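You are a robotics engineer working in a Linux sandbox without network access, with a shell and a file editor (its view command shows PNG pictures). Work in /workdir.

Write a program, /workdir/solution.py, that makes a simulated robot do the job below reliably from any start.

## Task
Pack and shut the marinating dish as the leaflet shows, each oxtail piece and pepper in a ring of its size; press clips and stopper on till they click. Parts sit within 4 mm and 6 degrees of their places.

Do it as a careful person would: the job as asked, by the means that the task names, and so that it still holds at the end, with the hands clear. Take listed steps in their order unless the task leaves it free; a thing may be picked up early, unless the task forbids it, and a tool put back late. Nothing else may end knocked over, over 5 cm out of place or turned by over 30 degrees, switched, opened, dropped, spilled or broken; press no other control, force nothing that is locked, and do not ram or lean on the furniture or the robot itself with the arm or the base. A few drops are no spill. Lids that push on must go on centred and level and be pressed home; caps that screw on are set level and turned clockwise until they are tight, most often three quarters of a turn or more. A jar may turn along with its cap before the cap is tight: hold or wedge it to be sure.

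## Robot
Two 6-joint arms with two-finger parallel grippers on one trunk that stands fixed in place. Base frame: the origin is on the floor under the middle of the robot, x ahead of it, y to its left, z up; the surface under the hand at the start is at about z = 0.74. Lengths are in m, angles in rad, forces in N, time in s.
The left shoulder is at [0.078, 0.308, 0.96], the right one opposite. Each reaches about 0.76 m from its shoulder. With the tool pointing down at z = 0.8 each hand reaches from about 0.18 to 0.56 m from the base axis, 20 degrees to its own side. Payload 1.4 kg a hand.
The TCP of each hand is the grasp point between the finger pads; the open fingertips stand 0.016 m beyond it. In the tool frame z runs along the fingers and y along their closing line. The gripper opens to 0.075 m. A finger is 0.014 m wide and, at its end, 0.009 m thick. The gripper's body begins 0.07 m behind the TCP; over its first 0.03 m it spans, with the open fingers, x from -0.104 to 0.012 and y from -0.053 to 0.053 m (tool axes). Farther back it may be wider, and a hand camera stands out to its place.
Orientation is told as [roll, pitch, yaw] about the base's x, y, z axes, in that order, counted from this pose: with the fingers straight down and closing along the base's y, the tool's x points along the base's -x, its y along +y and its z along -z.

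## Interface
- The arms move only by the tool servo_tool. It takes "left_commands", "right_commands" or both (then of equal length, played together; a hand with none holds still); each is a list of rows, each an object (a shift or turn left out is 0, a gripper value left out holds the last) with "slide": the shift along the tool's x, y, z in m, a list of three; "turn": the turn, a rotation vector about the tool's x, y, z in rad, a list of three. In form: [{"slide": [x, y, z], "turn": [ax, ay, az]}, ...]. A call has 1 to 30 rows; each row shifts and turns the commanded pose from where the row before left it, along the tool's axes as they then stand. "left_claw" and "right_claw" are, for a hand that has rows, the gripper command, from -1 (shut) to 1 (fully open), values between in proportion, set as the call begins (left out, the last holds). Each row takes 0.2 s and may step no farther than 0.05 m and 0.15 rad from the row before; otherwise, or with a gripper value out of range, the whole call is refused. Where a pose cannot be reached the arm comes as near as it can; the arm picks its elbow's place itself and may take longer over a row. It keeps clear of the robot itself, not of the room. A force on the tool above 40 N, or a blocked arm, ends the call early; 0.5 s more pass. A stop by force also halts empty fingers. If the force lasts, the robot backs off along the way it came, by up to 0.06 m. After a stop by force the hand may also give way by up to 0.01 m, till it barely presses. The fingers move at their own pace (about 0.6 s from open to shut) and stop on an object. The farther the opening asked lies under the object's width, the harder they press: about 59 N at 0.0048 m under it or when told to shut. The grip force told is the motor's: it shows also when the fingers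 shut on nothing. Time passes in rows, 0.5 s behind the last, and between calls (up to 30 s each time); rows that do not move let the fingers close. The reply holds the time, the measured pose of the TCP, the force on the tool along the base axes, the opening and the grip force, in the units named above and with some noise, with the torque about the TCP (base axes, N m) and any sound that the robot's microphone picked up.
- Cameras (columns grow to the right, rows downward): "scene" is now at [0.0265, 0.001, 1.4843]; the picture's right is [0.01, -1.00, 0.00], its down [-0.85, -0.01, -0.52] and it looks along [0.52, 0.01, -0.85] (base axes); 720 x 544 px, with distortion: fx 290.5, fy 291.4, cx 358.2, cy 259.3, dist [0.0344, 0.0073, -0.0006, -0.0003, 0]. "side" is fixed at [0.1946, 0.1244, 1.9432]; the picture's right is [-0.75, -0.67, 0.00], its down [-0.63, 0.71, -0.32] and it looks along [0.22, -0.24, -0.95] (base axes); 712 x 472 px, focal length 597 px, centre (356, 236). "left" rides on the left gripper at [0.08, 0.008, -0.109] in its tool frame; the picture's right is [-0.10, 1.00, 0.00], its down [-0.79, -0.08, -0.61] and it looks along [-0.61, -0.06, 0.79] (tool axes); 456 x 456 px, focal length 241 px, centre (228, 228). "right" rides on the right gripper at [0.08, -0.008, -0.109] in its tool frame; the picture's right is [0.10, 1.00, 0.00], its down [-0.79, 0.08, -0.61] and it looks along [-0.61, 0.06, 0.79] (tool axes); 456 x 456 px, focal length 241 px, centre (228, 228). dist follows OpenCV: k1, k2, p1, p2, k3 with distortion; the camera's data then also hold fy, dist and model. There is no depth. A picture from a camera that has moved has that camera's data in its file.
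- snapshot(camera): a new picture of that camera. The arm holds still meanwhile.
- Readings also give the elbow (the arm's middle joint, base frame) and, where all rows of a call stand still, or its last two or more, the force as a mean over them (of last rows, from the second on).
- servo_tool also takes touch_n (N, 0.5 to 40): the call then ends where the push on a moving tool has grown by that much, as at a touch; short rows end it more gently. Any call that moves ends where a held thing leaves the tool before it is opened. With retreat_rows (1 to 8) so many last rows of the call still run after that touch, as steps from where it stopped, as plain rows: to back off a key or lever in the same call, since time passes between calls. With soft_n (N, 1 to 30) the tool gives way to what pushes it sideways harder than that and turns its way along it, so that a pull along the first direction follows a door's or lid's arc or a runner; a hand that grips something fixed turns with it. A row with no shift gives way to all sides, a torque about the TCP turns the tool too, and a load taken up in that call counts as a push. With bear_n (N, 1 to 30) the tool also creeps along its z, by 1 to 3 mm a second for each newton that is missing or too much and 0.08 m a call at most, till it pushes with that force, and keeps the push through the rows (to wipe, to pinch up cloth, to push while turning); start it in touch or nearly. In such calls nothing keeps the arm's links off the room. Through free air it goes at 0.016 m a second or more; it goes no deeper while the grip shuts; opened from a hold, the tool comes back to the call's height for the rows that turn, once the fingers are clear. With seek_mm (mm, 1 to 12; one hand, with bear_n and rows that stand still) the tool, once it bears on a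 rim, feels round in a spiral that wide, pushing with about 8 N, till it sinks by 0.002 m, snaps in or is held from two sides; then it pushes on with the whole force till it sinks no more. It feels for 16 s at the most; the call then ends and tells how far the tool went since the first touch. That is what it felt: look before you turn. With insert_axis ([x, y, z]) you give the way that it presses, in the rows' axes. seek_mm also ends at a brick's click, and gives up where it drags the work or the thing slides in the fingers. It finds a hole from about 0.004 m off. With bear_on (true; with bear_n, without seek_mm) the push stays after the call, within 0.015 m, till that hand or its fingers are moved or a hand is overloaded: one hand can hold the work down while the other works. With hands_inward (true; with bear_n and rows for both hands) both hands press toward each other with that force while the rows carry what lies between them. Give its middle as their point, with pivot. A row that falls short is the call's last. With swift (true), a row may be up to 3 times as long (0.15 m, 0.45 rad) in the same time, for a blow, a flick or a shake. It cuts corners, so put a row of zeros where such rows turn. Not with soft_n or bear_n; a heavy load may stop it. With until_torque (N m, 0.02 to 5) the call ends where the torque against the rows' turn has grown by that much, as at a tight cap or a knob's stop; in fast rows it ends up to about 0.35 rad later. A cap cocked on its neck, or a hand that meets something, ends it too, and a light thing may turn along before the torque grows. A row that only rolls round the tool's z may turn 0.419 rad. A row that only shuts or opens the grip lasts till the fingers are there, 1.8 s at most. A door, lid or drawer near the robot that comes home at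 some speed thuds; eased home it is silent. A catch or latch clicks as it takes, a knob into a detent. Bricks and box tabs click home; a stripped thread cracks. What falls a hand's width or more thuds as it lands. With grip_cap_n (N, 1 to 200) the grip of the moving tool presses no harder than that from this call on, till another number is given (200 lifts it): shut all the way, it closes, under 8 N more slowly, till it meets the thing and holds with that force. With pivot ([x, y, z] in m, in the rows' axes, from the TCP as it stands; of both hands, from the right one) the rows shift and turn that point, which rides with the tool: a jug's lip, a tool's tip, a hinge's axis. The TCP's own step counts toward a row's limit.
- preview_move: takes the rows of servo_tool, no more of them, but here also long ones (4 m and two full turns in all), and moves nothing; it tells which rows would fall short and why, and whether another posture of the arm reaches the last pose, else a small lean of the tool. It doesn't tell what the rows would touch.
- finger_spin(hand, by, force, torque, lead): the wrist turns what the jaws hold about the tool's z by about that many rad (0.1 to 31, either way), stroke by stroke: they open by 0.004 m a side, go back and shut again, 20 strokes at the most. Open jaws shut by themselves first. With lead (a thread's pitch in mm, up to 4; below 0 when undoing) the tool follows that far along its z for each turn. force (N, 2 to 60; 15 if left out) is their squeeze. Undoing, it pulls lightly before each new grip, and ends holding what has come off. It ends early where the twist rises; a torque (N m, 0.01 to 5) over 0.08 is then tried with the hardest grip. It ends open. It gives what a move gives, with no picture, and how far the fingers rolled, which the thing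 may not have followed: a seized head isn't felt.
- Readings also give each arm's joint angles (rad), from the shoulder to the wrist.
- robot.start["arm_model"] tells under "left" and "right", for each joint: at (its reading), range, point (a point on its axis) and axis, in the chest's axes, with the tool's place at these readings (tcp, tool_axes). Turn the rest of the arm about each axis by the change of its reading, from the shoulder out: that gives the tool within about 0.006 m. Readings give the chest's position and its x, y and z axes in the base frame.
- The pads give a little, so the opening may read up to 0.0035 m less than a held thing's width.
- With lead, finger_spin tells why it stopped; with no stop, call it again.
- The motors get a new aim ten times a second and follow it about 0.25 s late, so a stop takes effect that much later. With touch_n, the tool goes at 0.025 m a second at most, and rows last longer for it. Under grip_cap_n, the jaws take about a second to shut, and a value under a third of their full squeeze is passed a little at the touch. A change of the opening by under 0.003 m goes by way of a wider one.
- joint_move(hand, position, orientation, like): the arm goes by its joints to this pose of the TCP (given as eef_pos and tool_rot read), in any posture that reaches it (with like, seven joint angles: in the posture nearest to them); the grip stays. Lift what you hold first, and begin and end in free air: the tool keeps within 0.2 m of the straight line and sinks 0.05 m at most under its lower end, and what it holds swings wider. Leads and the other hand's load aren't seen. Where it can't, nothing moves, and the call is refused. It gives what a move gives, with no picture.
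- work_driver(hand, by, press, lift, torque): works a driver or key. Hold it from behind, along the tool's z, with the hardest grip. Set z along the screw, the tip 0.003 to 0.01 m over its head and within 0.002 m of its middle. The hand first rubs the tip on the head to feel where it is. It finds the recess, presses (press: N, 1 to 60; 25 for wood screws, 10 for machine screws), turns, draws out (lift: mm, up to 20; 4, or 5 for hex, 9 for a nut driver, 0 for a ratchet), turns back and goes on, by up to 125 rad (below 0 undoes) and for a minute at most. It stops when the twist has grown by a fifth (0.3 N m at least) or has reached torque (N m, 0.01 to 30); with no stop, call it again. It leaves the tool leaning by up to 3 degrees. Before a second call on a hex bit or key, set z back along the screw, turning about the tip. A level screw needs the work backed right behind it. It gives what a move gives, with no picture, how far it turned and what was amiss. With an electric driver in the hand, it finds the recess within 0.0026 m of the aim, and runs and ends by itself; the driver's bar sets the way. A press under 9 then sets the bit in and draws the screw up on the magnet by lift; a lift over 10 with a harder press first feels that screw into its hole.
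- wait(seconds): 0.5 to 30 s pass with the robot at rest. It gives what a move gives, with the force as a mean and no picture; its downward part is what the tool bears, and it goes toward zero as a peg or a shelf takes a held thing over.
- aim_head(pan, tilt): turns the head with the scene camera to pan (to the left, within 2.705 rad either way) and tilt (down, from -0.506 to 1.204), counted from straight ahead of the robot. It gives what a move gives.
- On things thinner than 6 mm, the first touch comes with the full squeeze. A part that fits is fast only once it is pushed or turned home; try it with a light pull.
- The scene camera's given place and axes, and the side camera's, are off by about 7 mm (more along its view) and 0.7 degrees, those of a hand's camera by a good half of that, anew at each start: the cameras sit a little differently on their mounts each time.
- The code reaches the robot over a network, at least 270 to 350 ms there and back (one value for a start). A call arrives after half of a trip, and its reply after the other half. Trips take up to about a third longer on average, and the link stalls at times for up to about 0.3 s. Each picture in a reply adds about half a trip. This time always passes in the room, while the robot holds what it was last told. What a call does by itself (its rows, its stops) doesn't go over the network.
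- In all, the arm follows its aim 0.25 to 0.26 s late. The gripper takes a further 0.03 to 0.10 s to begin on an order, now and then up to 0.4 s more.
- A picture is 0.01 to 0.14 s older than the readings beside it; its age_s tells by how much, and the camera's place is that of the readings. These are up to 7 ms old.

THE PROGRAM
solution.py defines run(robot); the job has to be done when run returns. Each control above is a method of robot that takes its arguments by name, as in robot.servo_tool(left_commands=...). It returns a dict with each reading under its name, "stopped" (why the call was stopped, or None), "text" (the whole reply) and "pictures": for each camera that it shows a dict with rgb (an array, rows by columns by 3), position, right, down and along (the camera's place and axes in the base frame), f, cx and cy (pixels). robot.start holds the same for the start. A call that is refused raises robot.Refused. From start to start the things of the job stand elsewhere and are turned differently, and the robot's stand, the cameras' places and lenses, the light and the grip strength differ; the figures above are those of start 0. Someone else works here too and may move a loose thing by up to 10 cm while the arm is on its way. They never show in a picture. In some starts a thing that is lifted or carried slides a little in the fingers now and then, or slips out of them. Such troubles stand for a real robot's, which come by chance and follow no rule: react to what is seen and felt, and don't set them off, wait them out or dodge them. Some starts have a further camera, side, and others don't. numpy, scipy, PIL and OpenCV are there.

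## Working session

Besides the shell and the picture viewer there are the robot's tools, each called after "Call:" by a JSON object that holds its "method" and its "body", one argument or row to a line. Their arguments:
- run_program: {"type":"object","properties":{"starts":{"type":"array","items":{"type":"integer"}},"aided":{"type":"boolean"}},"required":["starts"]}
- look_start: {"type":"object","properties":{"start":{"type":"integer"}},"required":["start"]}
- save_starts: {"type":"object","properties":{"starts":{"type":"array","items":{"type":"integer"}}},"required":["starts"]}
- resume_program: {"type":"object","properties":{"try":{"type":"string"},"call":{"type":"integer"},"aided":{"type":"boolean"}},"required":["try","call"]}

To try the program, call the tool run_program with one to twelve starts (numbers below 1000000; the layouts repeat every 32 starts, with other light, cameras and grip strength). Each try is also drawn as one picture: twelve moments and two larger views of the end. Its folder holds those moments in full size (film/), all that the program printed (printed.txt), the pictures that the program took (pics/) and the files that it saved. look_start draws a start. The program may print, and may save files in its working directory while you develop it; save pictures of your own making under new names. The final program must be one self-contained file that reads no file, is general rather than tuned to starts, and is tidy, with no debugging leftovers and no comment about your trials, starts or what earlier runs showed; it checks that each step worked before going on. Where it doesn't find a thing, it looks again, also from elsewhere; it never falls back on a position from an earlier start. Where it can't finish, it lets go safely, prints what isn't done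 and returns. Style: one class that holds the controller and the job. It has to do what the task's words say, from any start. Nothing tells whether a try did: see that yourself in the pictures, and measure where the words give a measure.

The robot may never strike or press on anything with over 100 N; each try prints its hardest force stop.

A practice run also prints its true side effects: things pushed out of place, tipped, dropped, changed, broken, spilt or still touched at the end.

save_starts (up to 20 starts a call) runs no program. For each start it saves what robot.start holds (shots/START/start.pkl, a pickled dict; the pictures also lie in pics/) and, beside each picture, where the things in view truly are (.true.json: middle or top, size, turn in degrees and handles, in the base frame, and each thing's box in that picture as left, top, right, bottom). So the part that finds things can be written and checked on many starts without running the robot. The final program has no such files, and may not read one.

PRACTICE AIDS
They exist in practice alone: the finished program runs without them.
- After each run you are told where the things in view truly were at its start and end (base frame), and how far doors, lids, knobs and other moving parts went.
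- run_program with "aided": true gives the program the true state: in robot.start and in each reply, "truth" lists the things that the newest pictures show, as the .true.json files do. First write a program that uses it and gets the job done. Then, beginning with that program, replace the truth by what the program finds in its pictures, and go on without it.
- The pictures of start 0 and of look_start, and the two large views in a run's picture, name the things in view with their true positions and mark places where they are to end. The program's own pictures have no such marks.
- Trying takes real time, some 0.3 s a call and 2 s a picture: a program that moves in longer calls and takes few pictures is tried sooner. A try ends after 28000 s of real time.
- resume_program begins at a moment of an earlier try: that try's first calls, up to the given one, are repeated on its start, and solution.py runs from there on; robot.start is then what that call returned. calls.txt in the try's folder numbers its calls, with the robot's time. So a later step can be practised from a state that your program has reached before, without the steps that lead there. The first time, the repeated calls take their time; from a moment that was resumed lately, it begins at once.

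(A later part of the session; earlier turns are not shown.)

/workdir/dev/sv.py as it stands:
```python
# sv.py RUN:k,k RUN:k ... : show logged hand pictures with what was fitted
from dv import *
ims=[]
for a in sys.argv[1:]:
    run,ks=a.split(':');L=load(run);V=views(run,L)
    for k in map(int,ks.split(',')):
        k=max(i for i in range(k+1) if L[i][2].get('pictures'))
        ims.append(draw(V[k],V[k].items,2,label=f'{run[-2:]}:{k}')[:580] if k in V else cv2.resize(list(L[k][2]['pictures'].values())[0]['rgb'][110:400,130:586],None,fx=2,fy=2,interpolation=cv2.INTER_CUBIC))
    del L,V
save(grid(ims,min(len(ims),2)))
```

Call:
{"method": "run_program", "body": {
  "starts": [0,7,10],
  "aided": true
}}

```text
start 0: the program ran to its end; ended at 184 s after 65 calls; force stops 0; side effects: none; picture: runs/029_start0/film.png
truly, at the start (base frame, m): marinating dish middle [0.455, -0.2, 0.77], turned -90.0 degrees; marinating rack middle [0.595, 0.096, 0.761], turned -89.0 degrees; large curried oxtail piece middle [0.376, 0.154, 0.761], turned -94.0 degrees; large curried oxtail piece middle [0.451, 0.09, 0.761], turned -4.0 degrees; large curried oxtail piece middle [0.383, 0.016, 0.761], turned 63.0 degrees; large curried oxtail piece middle [0.55, 0.271, 0.757], turned -155.0 degrees; small curried oxtail piece middle [0.452, 0.267, 0.757], turned 131.0 degrees; small curried oxtail piece middle [0.451, 0.015, 0.761], turned -4.0 degrees; scotch bonnet pepper middle [0.59, -0.207, 0.756], turned 70.0 degrees; scotch bonnet pepper middle [0.339, -0.146, 0.756], turned -174.0 degrees; marinating lid middle [0.499, -0.497, 0.757], turned 14.0 degrees; lid clip middle [0.65, -0.311, 0.751], turned -35.0 degrees; lid clip middle [0.348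, -0.234, 0.751], turned -4.0 degrees; lid clip middle [0.637, -0.065, 0.751], turned -76.0 degrees; lid clip middle [0.575, -0.306, 0.751], turned -75.0 degrees; vent stopper middle [0.609, -0.128, 0.752], turned 82.0 degrees
truly, at the end (base frame, m): marinating dish middle [0.455, -0.2, 0.77], turned -90.0 degrees; marinating rack middle [0.456, -0.171, 0.821], turned -150.0 degrees; large curried oxtail piece middle [0.376, 0.154, 0.761], turned -94.0 degrees; large curried oxtail piece middle [0.451, 0.09, 0.761], turned -4.0 degrees; large curried oxtail piece middle [0.383, 0.016, 0.761], turned 63.0 degrees; large curried oxtail piece middle [0.55, 0.271, 0.757], turned -155.0 degrees; small curried oxtail piece middle [0.452, 0.267, 0.757], turned 131.0 degrees; small curried oxtail piece middle [0.451, 0.015, 0.761], turned -4.0 degrees; scotch bonnet pepper middle [0.59, -0.207, 0.756], turned 70.0 degrees; scotch bonnet pepper middle [0.339, -0.146, 0.756], turned -174.0 degrees; marinating lid middle [0.499, -0.497, 0.757], turned 14.0 degrees; lid clip middle [0.65, -0.311, 0.751], turned -35.0 degrees; lid clip middle [0.348, -0.234, 0.751], turned -4.0 degrees; lid clip middle [0.637, -0.065, 0.751], turned -76.0 degrees; lid clip middle [0.575, -0.306, 0.751], turned -75.0 degrees; vent stopper middle [0.609, -0.128, 0.752], turned 82.0 degrees
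Setback: no free way for the right hand
Setback: no free way for the right hand
Setback: no free way for the right hand
Setback: no free way for the right hand
Setback: no free way for the right hand
Not done: 1 x rack, 2 x pepper, 2 x small oxtail, 4 x large oxtail, 1 x lid, 4 x clip, 1 x stopper

start 7: the program ran to its end; ended at 1862 s after 726 calls; force stops 0; side effects: none; picture: runs/029_start7/film.png
truly, at the start (base frame, m): marinating dish middle [0.4, -0.228, 0.77], turned -92.0 degrees; marinating rack middle [0.603, 0.151, 0.761], turned -83.0 degrees; large curried oxtail piece middle [0.391, 0.171, 0.761], turned -94.0 degrees; large curried oxtail piece middle [0.446, 0.078, 0.761], turned -7.0 degrees; large curried oxtail piece middle [0.373, 0.009, 0.761], turned 60.0 degrees; large curried oxtail piece middle [0.442, 0.295, 0.757], turned 91.0 degrees; small curried oxtail piece middle [0.375, 0.086, 0.761], turned -74.0 degrees; small curried oxtail piece middle [0.44, 0.003, 0.761], turned -7.0 degrees; scotch bonnet pepper middle [0.633, -0.039, 0.756], turned -171.0 degrees; scotch bonnet pepper middle [0.538, -0.266, 0.756], turned -68.0 degrees; marinating lid middle [0.581, -0.61, 0.757], turned -80.0 degrees; lid clip middle [0.671, -0.213, 0.751], turned -10.0 degrees; lid clip middle [0.613, -0.126, 0.751], turned -114.0 degrees; lid clip middle [0.573, -0.387, 0.751], turned -37.0 degrees; lid clip middle [0.526, -0.071, 0.751], turned 98.0 degrees; vent stopper middle [0.554, -0.206, 0.752], turned 83.0 degrees
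truly, at the end (base frame, m): marinating dish middle [0.402, -0.23, 0.77], turned -92.0 degrees; marinating rack middle [0.403, -0.229, 0.767], turned -92.0 degrees; large curried oxtail piece middle [0.442, -0.155, 0.77], turned 171.0 degrees; large curried oxtail piece middle [0.44, -0.306, 0.77], turned -8.0 degrees; large curried oxtail piece middle [0.362, -0.304, 0.77], turned -29.0 degrees; large curried oxtail piece middle [0.367, -0.152, 0.77], turned 121.0 degrees; small curried oxtail piece middle [0.358, -0.228, 0.77], turned -101.0 degrees; small curried oxtail piece middle [0.447, -0.231, 0.77], turned 40.0 degrees; scotch bonnet pepper middle [0.405, -0.193, 0.769], turned 40.0 degrees; scotch bonnet pepper middle [0.401, -0.265, 0.769], turned -144.0 degrees; marinating lid middle [0.401, -0.23, 0.81], turned -92.0 degrees; lid clip middle [0.359, -0.367, 0.799], turned -92.0 degrees; lid clip middle [0.435, -0.37, 0.799], turned -91.0 degrees; lid clip middle [0.368, -0.089, 0.799], turned 89.0 degrees; lid clip middle [0.444, -0.092, 0.799], turned 88.0 degrees; vent stopper middle [0.401, -0.23, 0.828], turned -102.0 degrees
Setback: the pepper is not where it was seen
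Setback: the large oxtail is not where it was seen
The dish is packed and shut.

start 10: the program ran to its end; ended at 1536 s after 600 calls; force stops 1, the hardest at 41 N; side effects: none; picture: runs/029_start10/film.png
truly, at the start (base frame, m): marinating dish middle [0.405, -0.25, 0.77], turned -90.0 degrees; marinating rack middle [0.67, 0.1, 0.761], turned -153.0 degrees; large curried oxtail piece middle [0.42, 0.05, 0.761], turned 15.0 degrees; large curried oxtail piece middle [0.456, 0.247, 0.757], turned -14.0 degrees; large curried oxtail piece middle [0.336, -0.025, 0.761], turned 64.0 degrees; large curried oxtail piece middle [0.336, 0.125, 0.761], turned 131.0 degrees; small curried oxtail piece middle [0.332, 0.051, 0.761], turned -70.0 degrees; small curried oxtail piece middle [0.28, -0.161, 0.757], turned -165.0 degrees; scotch bonnet pepper middle [0.539, -0.091, 0.756], turned 25.0 degrees; scotch bonnet pepper middle [0.602, -0.055, 0.756], turned 65.0 degrees; marinating lid middle [0.464, -0.628, 0.757], turned 121.0 degrees; lid clip middle [0.596, -0.39, 0.751], turned -11.0 degrees; lid clip middle [0.545, -0.187, 0.751], turned 47.0 degrees; lid clip middle [0.6, -0.21, 0.751], turned -103.0 degrees; lid clip middle [0.533, -0.408, 0.751], turned -74.0 degrees; vent stopper middle [0.568, -0.306, 0.752], turned -144.0 degrees
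truly, at the end (base frame, m): marinating dish middle [0.407, -0.25, 0.77], turned -90.0 degrees; marinating rack middle [0.405, -0.253, 0.767], turned 90.0 degrees; large curried oxtail piece middle [0.367, -0.326, 0.77], turned 126.0 degrees; large curried oxtail piece middle [0.444, -0.178, 0.77], turned -147.0 degrees; large curried oxtail piece middle [0.368, -0.175, 0.77], turned -102.0 degrees; large curried oxtail piece middle [0.445, -0.327, 0.77], turned 18.0 degrees; small curried oxtail piece middle [0.449, -0.255, 0.77], turned -73.0 degrees; small curried oxtail piece middle [0.362, -0.253, 0.77], turned 170.0 degrees; scotch bonnet pepper middle [0.404, -0.29, 0.769], turned 174.0 degrees; scotch bonnet pepper middle [0.407, -0.218, 0.769], turned 104.0 degrees; marinating lid middle [0.464, -0.628, 0.757], turned 121.0 degrees; lid clip middle [0.596, -0.39, 0.751], turned -11.0 degrees; lid clip middle [0.545, -0.187, 0.751], turned 47.0 degrees; lid clip middle [0.6, -0.21, 0.751], turned -103.0 degrees; lid clip middle [0.533, -0.408, 0.751], turned -74.0 degrees; vent stopper middle [0.568, -0.306, 0.752], turned -144.0 degrees
Setback: the hand does not get down to the large oxtail
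Setback: the hand does not get down to the large oxtail
Setback: the hand does not get down to the large oxtail
Setback: the right hand met something on its way down
Setback: the hand does not get down to the large oxtail
Setback: the hand does not get down to the large oxtail
Not done: 1 x large oxtail, 1 x lid, 4 x clip, 1 x stopper
```

```bash
cd /workdir/dev; tail -n +5 ../runs/029_start0/notes.txt | cut -c1-170 | head -30; echo;  grep -E "SETBACK|PLAN|CORRECT|CONFIRM|!!|PRESS|SIDE|EXC" ../runs/029_start10/notes.txt | cut -c1-150
```

```text
20 55s survey 17 dish[-0.2 -4.7 0.0 -0.5] rack[-1.1 -4.4 0.0 -0.8] lid[-4.7 -7.7 -0.0 -0.3] pepp[-1.6 -4.5 0.0 -20.7] pepp[-2.9 -6.4 0.0 86.1] larg[4.6 -0.6 0.0 172.1] la
20 55s PLAN rack [593.9 91.6 740.0] left REST [455.0 -174.7 800.0] cost 6.8 w24 face 270 tilt 42 spin 300   cpu 1.7
22 66s    locate dish  sup 0.86 c0.77 seen 0.69 h0 moved [-1.2 3.6 -2.0 -0.1 0.0 0.4] err[-3.8 -5.9 -2.0 -0.1]
24 70s    locate rack  sup 0.69 c0.93 seen 0.40 h27 moved [-0.5 -0.8 -0.8 -0.1 -0.0 -0.0] err[-0.3 -4.9 -0.8 -0.9]
27 78s   lower [36.0 13.0 0.0] at [0.3 1.4 -0.1] F[-0.6 0.3 -0.1] M[0.1 0.2] lag[-1.9 -1.4 -5.1]
28 79s  take True gap 25.0
31 85s    hold sup 0.60 c0.73 seen 0.60 h9 gap 25.0 moved [0.5 1.4 -0.6 1.5 0.1 0.9] err[-4.2 -3.8 1.9 -0.3]
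31 85s   aim: tool off [-24.1 4.5 -35.8 -1.0 3.0 -1.5] world [0.4 8.4 42.6] TRUE[4.5 7.8 40.0 2.0] tilt 2 EST[4.5 9.1 42.3]
32 88s   lower [13.0] at [0.8 -0.0 15.7] F[-0.2 0.6 -0.5] M[0.8 0.2] lag[1.3 -6.5 3.1]
35 97s    home 3 at [-0.2 0.1 -0.9] F[0.2 -0.2 -0.8] M[0.0 0.4] lag[4.8 -5.9 11.7]
37 103s    home 1 at [0.2 -0.3 1.0] F[-0.2 0.5 -0.8] M[0.2 0.3] lag[4.4 -5.6 10.1]
37 103s   touch 6 h 10.0 at [0.2 -0.3 12.0] F[-0.2 0.5 -0.8] M[0.2 0.3] lag[4.4 -5.6 10.1]
39 107s  CONFIRM rack False TRUE[4.5 7.8 40.0 2.0] tilt 2 EST[0.0 0.0 0.0]
39 107s PLAN rack [451.3 -175.9 800.0] right seat [451.2 -205.9 746.0] cost 0.2 w10 face 0 tilt 0 spin 0   cpu 0.1
42 115s survey 17 dish[-3.8 -5.9 0.0 -0.1] rack[-4.7 -4.9 0.0 -0.0] lid[-4.7 -7.7 -0.0 -0.3] pepp[-1.6 -4.5 0.0 -20.7] pepp larg[4.6 -0.6 0.0 172.1] larg[-3.0 -4.5 0.0 -1
44 122s SETBACK no free way for the right hand
46 128s survey 17 dish[-3.8 -5.9 0.0 -0.1] rack[-4.7 -4.9 0.0 -0.0] lid[-4.7 -7.7 -0.0 -0.3] pepp[-1.6 -4.5 0.0 -20.7] pepp larg[4.6 -0.6 0.0 172.1] larg[-3.0 -4.5 0.0 -1
46 128s PLAN rack [451.3 -175.9 800.0] right seat [451.2 -205.9 746.0] cost 0.2 w10 face 0 tilt 0 spin 0   cpu 0.0
47 128s survey 17 dish[-3.8 -5.9 0.0 -0.1] rack[-4.7 -4.9 0.0 -0.0] lid[-4.7 -7.7 -0.0 -0.3] pepp[-1.6 -4.5 0.0 -20.7] pepp larg[4.6 -0.6 0.0 172.1] larg[-2.2 -3.8 0.0 -1
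49 136s SETBACK no free way for the right hand
51 142s survey 17 dish[-3.8 -5.9 0.0 -0.1] rack[-4.7 -4.9 0.0 -0.0] lid[-4.7 -7.7 -0.0 -0.3] pepp[-1.6 -4.5 0.0 -20.7] pepp larg[4.6 -0.6 0.0 172.1] larg[-3.0 -4.5 0.0 -1
51 142s PLAN rack [451.3 -175.9 800.0] right seat [451.2 -205.9 746.0] cost 0.2 w10 face 0 tilt 0 spin 0   cpu 0.1
52 142s survey 17 dish[-3.8 -5.9 0.0 -0.1] rack[-4.7 -4.9 0.0 -0.0] lid[-4.7 -7.7 -0.0 -0.3] pepp[-1.6 -4.5 0.0 -20.7] pepp larg[4.6 -0.6 0.0 172.1] larg[-3.0 -4.5 0.0 -1
54 150s SETBACK no free way for the right hand
56 156s survey 17 dish[-3.8 -5.9 0.0 -0.1] rack[-4.7 -4.9 0.0 -0.0] lid[-4.7 -7.7 -0.0 -0.3] pepp[-1.6 -4.5 0.0 -20.7] pepp larg[4.6 -0.6 0.0 172.1] larg[-3.0 -4.5 0.0 -1
56 156s PLAN rack [451.3 -175.9 800.0] right seat [451.2 -205.9 746.0] cost 0.2 w10 face 0 tilt 0 spin 0   cpu 0.1
57 156s survey 17 dish[-3.8 -5.9 0.0 -0.1] rack[-4.7 -4.9 0.0 -0.0] lid[-4.7 -7.7 -0.0 -0.3] pepp[-1.6 -4.5 0.0 -20.7] pepp larg[4.6 -0.6 0.0 172.1] larg[-2.2 -3.8 0.0 -1
59 164s SETBACK no free way for the right hand
61 170s survey 17 dish[-3.8 -5.9 0.0 -0.1] rack[-4.7 -4.9 0.0 -0.0] lid[-4.7 -7.7 -0.0 -0.3] pepp[-1.6 -4.5 0.0 -20.7] pepp larg[4.6 -0.6 0.0 172.1] larg[-3.0 -4.5 0.0 -1
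61 170s PLAN rack [451.3 -175.9 800.0] right seat [451.2 -205.9 746.0] cost 0.2 w10 face 0 tilt 0 spin 0   cpu 0.0

21 64s PLAN rack [665.3 98.8 740.0] left seat [398.6 -248.6 746.0] cost 15.8 w10 face 180 tilt 48 spin 0   cpu 2.3
48 133s  CORRECT rack TRUE[1.0 -0.0 0.0 0.0] tilt 0 EST[0.8 1.4 0.0]
61 167s  CONFIRM rack False TRUE[1.0 -1.0 0.0 -0.0] tilt 0 EST[12.1 0.4 0.0]
61 167s PLAN rack [399.7 -251.7 746.0] right seat [400.3 -263.8 746.0] cost 0.1 w10 face 0 tilt 0 spin 0   cpu 0.1
79 217s PLAN rack [399.7 -251.7 746.0] right seat [397.8 -248.4 746.0] cost 0.1 w10 face 0 tilt 0 spin 0   cpu 0.1
98 265s  CONFIRM rack True TRUE[2.0 1.0 0.0 -0.0] tilt 0 EST[2.1 1.3 0.0]
98 265s PLAN pepper [532.4 -89.7 740.0] right seat [396.7 -281.5 753.0] cost 2.7 w31 face 330 tilt 0 spin 225   cpu 0.1
122 326s  CORRECT pepper TRUE[0.9 1.0 0.0 39.9] tilt 0 EST[1.3 1.3 0.0]
136 361s  CONFIRM pepper True TRUE[-0.5 -0.5 0.0 38.9] tilt 0 EST[-1.0 0.2 0.0]
138 366s PLAN pepper [594.1 -54.1 740.0] right seat [396.9 -212.0 753.0] cost 13.5 w31 face 210 tilt 30 spin 120   cpu 2.2
177 473s  CORRECT pepper TRUE[-0.9 -0.7 0.0 73.9] tilt 0 EST[-0.1 -2.0 0.0]
193 516s  CONFIRM pepper True TRUE[-1.3 0.7 0.0 73.9] tilt 0 EST[-0.5 -0.1 0.0]
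193 516s PLAN small oxtail [327.9 51.7 744.0] right seat [438.4 -251.8 753.0] cost 3.0 w43 face 150 tilt 8 spin 120   cpu 0.4
223 591s  CONFIRM small oxtail True TRUE[-1.3 -1.7 0.0 -2.0] tilt 0 EST[-1.3 -0.4 0.0]
225 597s PLAN small oxtail [271.6 -158.3 740.0] left REST [340.0 44.0 744.0] cost 4.5 w43 face 60 tilt 8 spin 195   cpu 3.1
247 659s  CONFIRM small oxtail False 
247 659s PLAN small oxtail [340.0 44.0 744.0] right seat [351.7 -255.9 753.0] cost 3.6 w43 face 90 tilt 16 spin 180   cpu 0.2
278 738s  CONFIRM small oxtail True TRUE[-1.0 -0.8 0.0 1.0] tilt 0 EST[-0.5 -0.1 0.0]
278 738s PLAN large oxtail [327.4 -19.8 744.0] right seat [353.7 -174.9 753.0] cost 4.1 w48 face 345 tilt -8 spin 255   cpu 2.0
307 812s  CORRECT large oxtail TRUE[-1.6 3.9 0.0 2.9] tilt 0 EST[-1.1 3.4 0.0]
320 845s  CORRECT large oxtail TRUE[0.2 1.2 0.0 3.9] tilt 0 EST[0.9 -2.9 0.0]
333 877s  CONFIRM large oxtail True TRUE[-0.3 3.2 0.0 2.9] tilt 0 EST[0.6 -0.9 0.0]
333 877s PLAN large oxtail [412.8 55.8 744.0] right seat [353.2 -322.5 753.0] cost 3.5 w48 face 180 tilt -8 spin 120   cpu 1.0
359 940s  CONFIRM large oxtail True TRUE[-0.0 -4.5 0.0 12.6] tilt 0 EST[1.0 -1.1 0.0]
361 947s PLAN large oxtail [454.3 249.2 740.0] left REST [356.0 12.0 744.0] cost 4.3 w48 face 15 tilt 0 spin 330   cpu 4.6
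381 1003s  CONFIRM large oxtail False 
381 1003s PLAN large oxtail [356.0 12.0 744.0] right seat [430.6 -174.4 753.0] cost 4.2 w48 face 165 tilt 0 spin 210   cpu 0.7
402 1058s   SIDESTEP [1.8 0.0 0.0]
417 1096s  CORRECT large oxtail TRUE[4.2 -1.0 0.0 -0.8] tilt 0 EST[1.9 -1.7 0.0]
421 1106s   SIDESTEP [-1.7 0.5 0.0]
424 1112s   SIDESTEP [0.0 1.8 0.0]
427 1117s   SIDESTEP [0.0 1.8 0.0]
430 1122s SETBACK the hand does not get down to the large oxtail
430 1122s  CONFIRM large oxtail False TRUE[4.2 -1.0 0.0 -0.8] tilt 0 EST[1.9 -1.7 0.0]
435 1134s PLAN large oxtail [432.8 -179.0 753.0] right seat [433.1 -176.5 753.0] cost 8.9 w55 face 60 tilt 0 spin 210   cpu 0.5
459 1193s  CONFIRM large oxtail True TRUE[1.6 0.8 0.0 4.4] tilt 0 EST[0.3 -0.3 0.0]
461 1200s PLAN large oxtail [327.0 135.6 744.0] left REST [356.0 12.0 744.0] cost 5.4 w48 face 195 tilt 0 spin 150   cpu 4.4
482 1258s  CONFIRM large oxtail False 
482 1258s PLAN large oxtail [356.0 12.0 744.0] right seat [431.5 -327.7 753.0] cost 4.2 w48 face 165 tilt 0 spin 15   cpu 0.3
512 1335s  CORRECT large oxtail TRUE[2.3 -2.9 0.0 1.5] tilt 0 EST[2.2 -2.0 0.0]
516 1346s   SIDESTEP [1.7 0.5 0.0]
519 1351s   SIDESTEP [0.0 1.8 0.0]
522 1356s   SIDESTEP [0.0 1.8 0.0]
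525 1361s SETBACK the hand does not get down to the large oxtail
525 1361s  CONFIRM large oxtail False TRUE[2.3 -2.9 0.0 1.5] tilt 0 EST[2.2 -2.0 0.0]
529 1370s PLAN large oxtail [434.5 -325.5 753.0] right seat [433.1 -328.2 753.0] cost 8.9 w55 face 255 tilt 0 spin 15   cpu 0.2
534 1386s   SIDESTEP [1.8 0.0 0.0]
537 1392s   SIDESTEP [1.8 0.0 0.0]
540 1398s   SIDESTEP [0.5 1.7 0.0]
543 1403s SETBACK the hand does not get down to the large oxtail
547 1412s PLAN large oxtail [434.2 -325.3 753.0] right seat [433.1 -328.2 753.0] cost 13.1 w48 face 165 tilt 0 spin 15   cpu 0.2
552 1428s   SIDESTEP [-0.5 1.7 0.0]
555 1434s   SIDESTEP [0.0 1.8 0.0]
558 1439s   SIDESTEP [0.0 1.8 0.0]
561 1445s   !!  stopped in row 6 (right hand): the force on the tool passed its limit at 41 N (the readings are from after the stop); the commanded po
561 1445s SETBACK the right hand met something on its way down
565 1453s PLAN large oxtail [435.6 -324.4 753.0] right seat [433.1 -328.2 753.0] cost 13.9 w55 face 255 tilt 0 spin 15   cpu 0.2
570 1469s   SIDESTEP [1.8 0.0 0.0]
573 1475s   SIDESTEP [0.5 1.7 0.0]
576 1480s   SIDESTEP [0.0 1.8 0.0]
579 1485s SETBACK the hand does not get down to the large oxtail
583 1494s PLAN large oxtail [435.2 -324.7 753.0] right seat [433.1 -328.2 753.0] cost 18.8 w55 face 255 tilt 0 spin 15   cpu 0.3
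588 1511s   SIDESTEP [1.3 1.3 0.0]
591 1517s   SIDESTEP [0.0 1.8 0.0]
594 1522s   SIDESTEP [-0.5 1.7 0.0]
597 1528s SETBACK the hand does not get down to the large oxtail
```

```bash
cd /workdir/dev; sed -n '/^381 1003s PLAN/,/^430 /p' ../runs/029_start10/notes.txt | grep -v "locate tray" | cut -c1-170;  python sv.py 029_start10:61,333,359,417
```

```text
381 1003s PLAN large oxtail [356.0 12.0 744.0] right seat [430.6 -174.4 753.0] cost 4.2 w48 face 165 tilt 0 spin 210   cpu 0.7
385 1019s    locate large oxtail  sup 0.82 c0.76 seen 0.99 h0 moved [-3.4 3.0 0.0 -0.0 -0.0 3.7] err[-8.2 3.0 0.0 -4.4]
388 1027s   lower [36.0 13.0 0.0] at [-2.0 0.6 -0.0] F[0.3 1.1 0.0] M[0.0 0.2] lag[4.0 -1.2 -2.6]
390 1030s    hold sup 0.84 c0.77 seen 0.52 h0 gap 38.7 moved [-3.7 0.8 0.6 -0.0 -0.0 -3.2] err[-9.1 3.8 0.2 -3.2]
390 1030s  take True gap 38.7
393 1036s    hold sup 0.87 c0.78 seen 0.53 h0 gap 38.7 moved [-0.1 -0.2 0.0 -0.0 0.0 1.3] err[-9.8 1.7 -0.7 -1.8]
393 1036s    locate rack  sup 0.88 c0.71 seen 0.36 h5 moved [-1.7 -2.3 -1.9 0.9 -0.4 0.3] err[-8.9 2.0 -1.9 0.1]
393 1036s   aim: tool off [-4.3 8.3 -69.6 0.0 -0.1 0.0] world [-8.4 2.3 69.7] TRUE[-5.0 -5.7 68.0 0.2] tilt 1 EST[-6.5 -5.6 67.8]
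395 1042s   lower [52.0 17.0] at [1.4 0.3 18.3] F[-0.3 0.1 0.0] M[0.5 0.4] lag[4.9 -1.1 -1.2]
396 1042s    hold sup 0.85 c0.76 seen 0.54 h0 gap 38.7 moved [-0.0 0.1 0.0 0.0 0.0 -0.4] err[-9.6 2.6 -1.1 -2.1]
396 1042s    locate rack  sup 0.84 c0.71 seen 0.32 h0 moved [0.2 0.0 -1.9 1.0 -0.3 -0.1] err[-8.9 2.2 -1.9 0.0]
396 1042s   aim: tool off [0.2 -1.3 -18.6 -0.0 -0.1 -0.0] world [1.4 0.3 18.5] TRUE[3.0 1.0 17.0 0.2] tilt 1 EST[0.6 1.4 16.5]
397 1046s    home 1 at [-0.6 -0.6 -4.9] F[0.3 0.2 -1.4] M[0.0 0.2] lag[5.5 -0.5 3.6]
401 1058s    home 3 at [-0.2 0.0 0.3] F[-0.8 -0.1 -1.5] M[0.2 -0.2] lag[4.3 -1.4 1.3]
401 1058s   touch 5 h 10.4 at [-0.2 0.0 11.7] F[-0.8 -0.1 -1.5] M[0.2 -0.2] lag[4.3 -1.4 1.3]
402 1058s    hold sup 0.82 c0.76 seen 0.52 h0 gap 38.7 moved [0.0 0.1 -0.0 -0.0 0.0 -1.3] err[-10.2 2.3 -1.1 -3.4]
402 1058s    locate rack  sup 0.74 c0.60 seen 0.28 h0 moved [-1.1 -0.4 -0.4 0.0 -0.3 -0.2] err[-8.4 1.1 -0.4 -0.2]
402 1058s   aim: tool off [-1.3 0.4 -9.6 0.1 -0.0 -0.0] world [-0.7 1.2 9.6] TRUE[2.5 0.1 10.0 0.2] tilt 1 EST[-1.3 0.2 9.6]
402 1058s   SIDESTEP [1.8 0.0 0.0]
403 1062s    home 1 at [-0.3 -0.2 -1.4] F[0.2 0.6 -1.6] M[-0.1 0.1] lag[4.6 -1.2 2.7]
411 1087s    home 4 at [0.5 0.8 0.6] F[-0.2 0.3 -0.8] M[-0.1 -0.3] lag[4.7 -1.6 2.8]
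411 1087s   touch 9 h 3.2 at [0.5 0.8 4.8] F[-0.2 0.3 -0.8] M[-0.1 -0.3] lag[4.7 -1.6 2.8]
412 1087s    hold sup 0.84 c0.76 seen 0.52 h0 gap 38.8 moved [-0.0 -0.1 -0.0 0.0 0.0 0.5] err[-9.6 1.4 -0.4 -2.7]
412 1087s    locate rack  sup 0.81 c0.67 seen 0.29 h0 moved [0.3 0.6 -1.3 1.1 -0.3 0.0] err[-9.1 1.4 -1.3 -0.1]
412 1087s   aim: tool off [-3.1 -2.3 -1.7 0.1 -0.0 0.0] world [1.3 3.6 1.6] TRUE[3.6 1.8 5.0 0.2] tilt 1 EST[-2.2 3.3 -0.1]
413 1091s    home 1 at [0.4 -0.4 -0.5] F[0.9 -0.4 -0.6] M[-0.2 0.1] lag[4.3 -1.2 3.3]
414 1091s    hold sup 0.82 c0.74 seen 0.53 h0 gap 38.8 moved [0.0 0.0 -0.0 0.0 0.1 0.6] err[-11.0 5.0 -5.8 -2.2]
414 1091s    locate rack  sup 0.79 c0.67 seen 0.29 h0 moved [0.1 -0.3 -1.0 0.6 -0.4 -0.0] err[-8.8 1.5 -1.0 -0.1]
414 1091s   aim: tool off [1.1 -0.2 -0.5 0.1 -0.1 -0.0] world [0.5 -1.0 0.5] TRUE[6.4 -1.3 4.0 0.2] tilt 1 EST[1.2 -0.1 -0.4]
417 1096s    locate rack  sup 0.81 c0.68 seen 0.41 h0 moved [0.1 -0.1 -2.3 1.2 -0.3 -0.1] err[-8.7 1.6 -2.3 -0.2]
417 1096s    locate large oxtail  sup 0.78 c0.74 seen 0.99 h0 moved [2.0 -1.6 0.1 0.0 -0.0 -3.0] err[-10.1 2.9 -2.6 -4.2]
417 1096s   sits large oxtail False [2.0 -1.6 0.1 0.0 -0.0 -3.0]
417 1096s  CORRECT large oxtail TRUE[4.2 -1.0 0.0 -0.8] tilt 0 EST[1.9 -1.7 0.0]
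421 1106s   lower [36.0 13.0 0.0] at [1.1 0.8 14.9] F[-2.3 0.9 10.5] M[1.2 -3.1] lag[0.9 -4.6 -19.5]
421 1106s   SIDESTEP [-1.7 0.5 0.0]
424 1112s   lower [22.9 18.9 0.0] at [2.5 0.5 14.5] F[-0.4 1.2 12.5] M[0.8 -5.0] lag[-6.3 -5.9 -22.8]
424 1112s   SIDESTEP [0.0 1.8 0.0]
427 1117s   lower [22.5 18.5 0.0] at [1.6 1.0 14.6] F[-2.0 -0.7 10.7] M[1.4 -4.0] lag[-12.3 -0.2 -26.3]
427 1117s   SIDESTEP [0.0 1.8 0.0]
430 1122s   lower [22.6 18.6 0.0] at [1.3 -0.3 14.5] F[-0.7 -1.1 12.0] M[1.2 -4.4] lag[-16.1 4.0 -29.4]
```

View /workdir/dev/img/m.png

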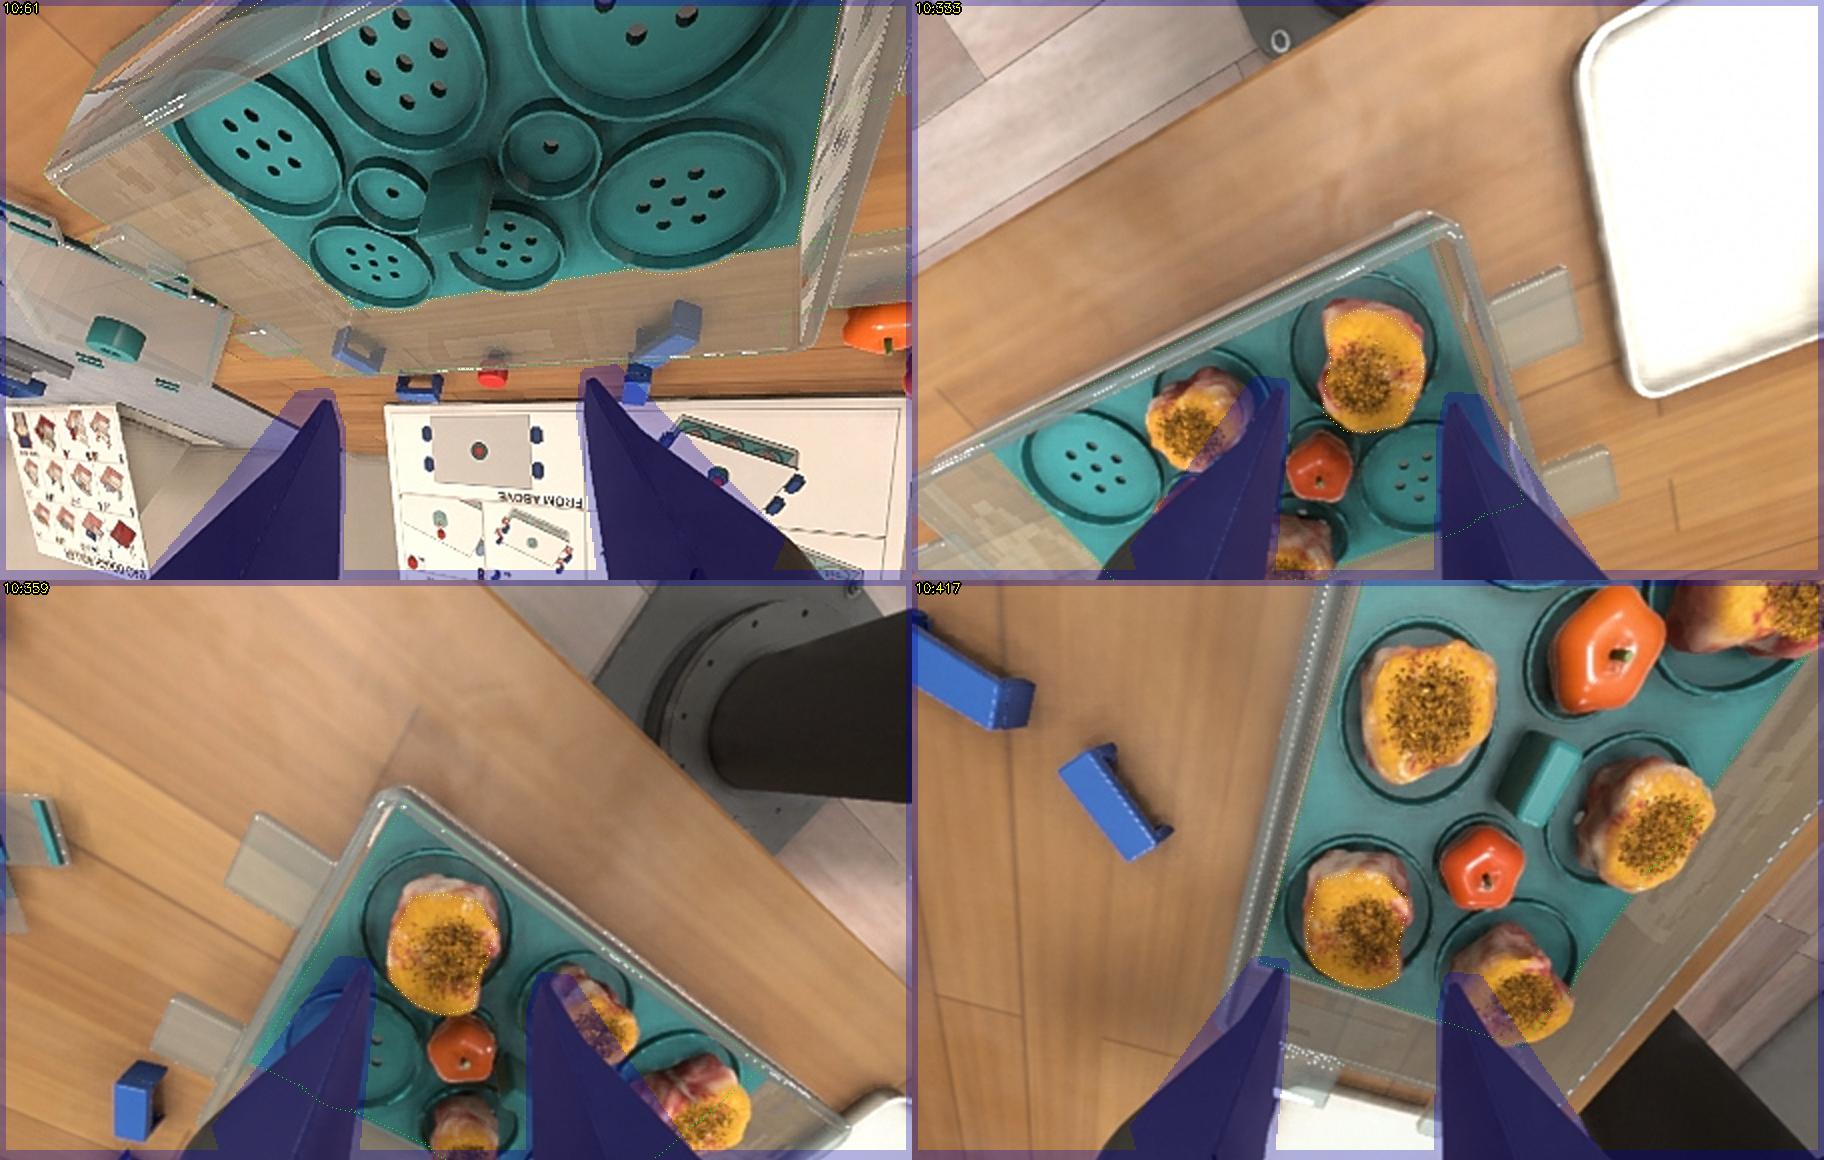

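```bash
cd /workdir/dev; wc -l src/*; ls /workdir; ls /workdir/runs | tail -5; cat build.py
```

```text
   169 src/a_geom.py
   415 src/b_vision.py
   441 src/c_robot.py
   221 src/d_survey.py
   608 src/e_job.py
    72 src/feas0.py
  1926 total
dev
pics
runs
shots
solution.py
start0
028_start24
028_start25
029_start0
029_start10
029_start7
# build.py [final | extra.py ...] [RUN:call]
import glob,sys,base64,pickle
src=''.join(open(f).read() for f in sorted(glob.glob('/workdir/dev/src/[a-e]_*.py')))
open('/workdir/dev/sol.py','w').write(src)
A=sys.argv[1:]
if A==['final']: open('/workdir/solution.py','w').write(src)
elif A:
    out=src+'\n\n'+open('/workdir/dev/wrap.py').read()+open('/workdir/dev/pdev.py').read()
    for a in A:
        if ':' in a:
            run,k=a.split(':');d=glob.glob('/workdir/runs/'+run+'*')[0];L=pickle.load(open(d+'/log.pkl','rb'))
            st={}
            for x in L[:int(k)+1]: st.update({n:v for n,v in x[2].items() if n.startswith(('left_','right_','time_s'))})
            out+=f"\nRESUME=({k},{base64.b64encode(open(f'{d}/states/{k}.pkl','rb').read())!r},{st!r})\n"
        elif a not in('pdev.py','dev'): out+='\n'+open('/workdir/dev/'+a).read()
    open('/workdir/solution.py','w').write(out)
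```

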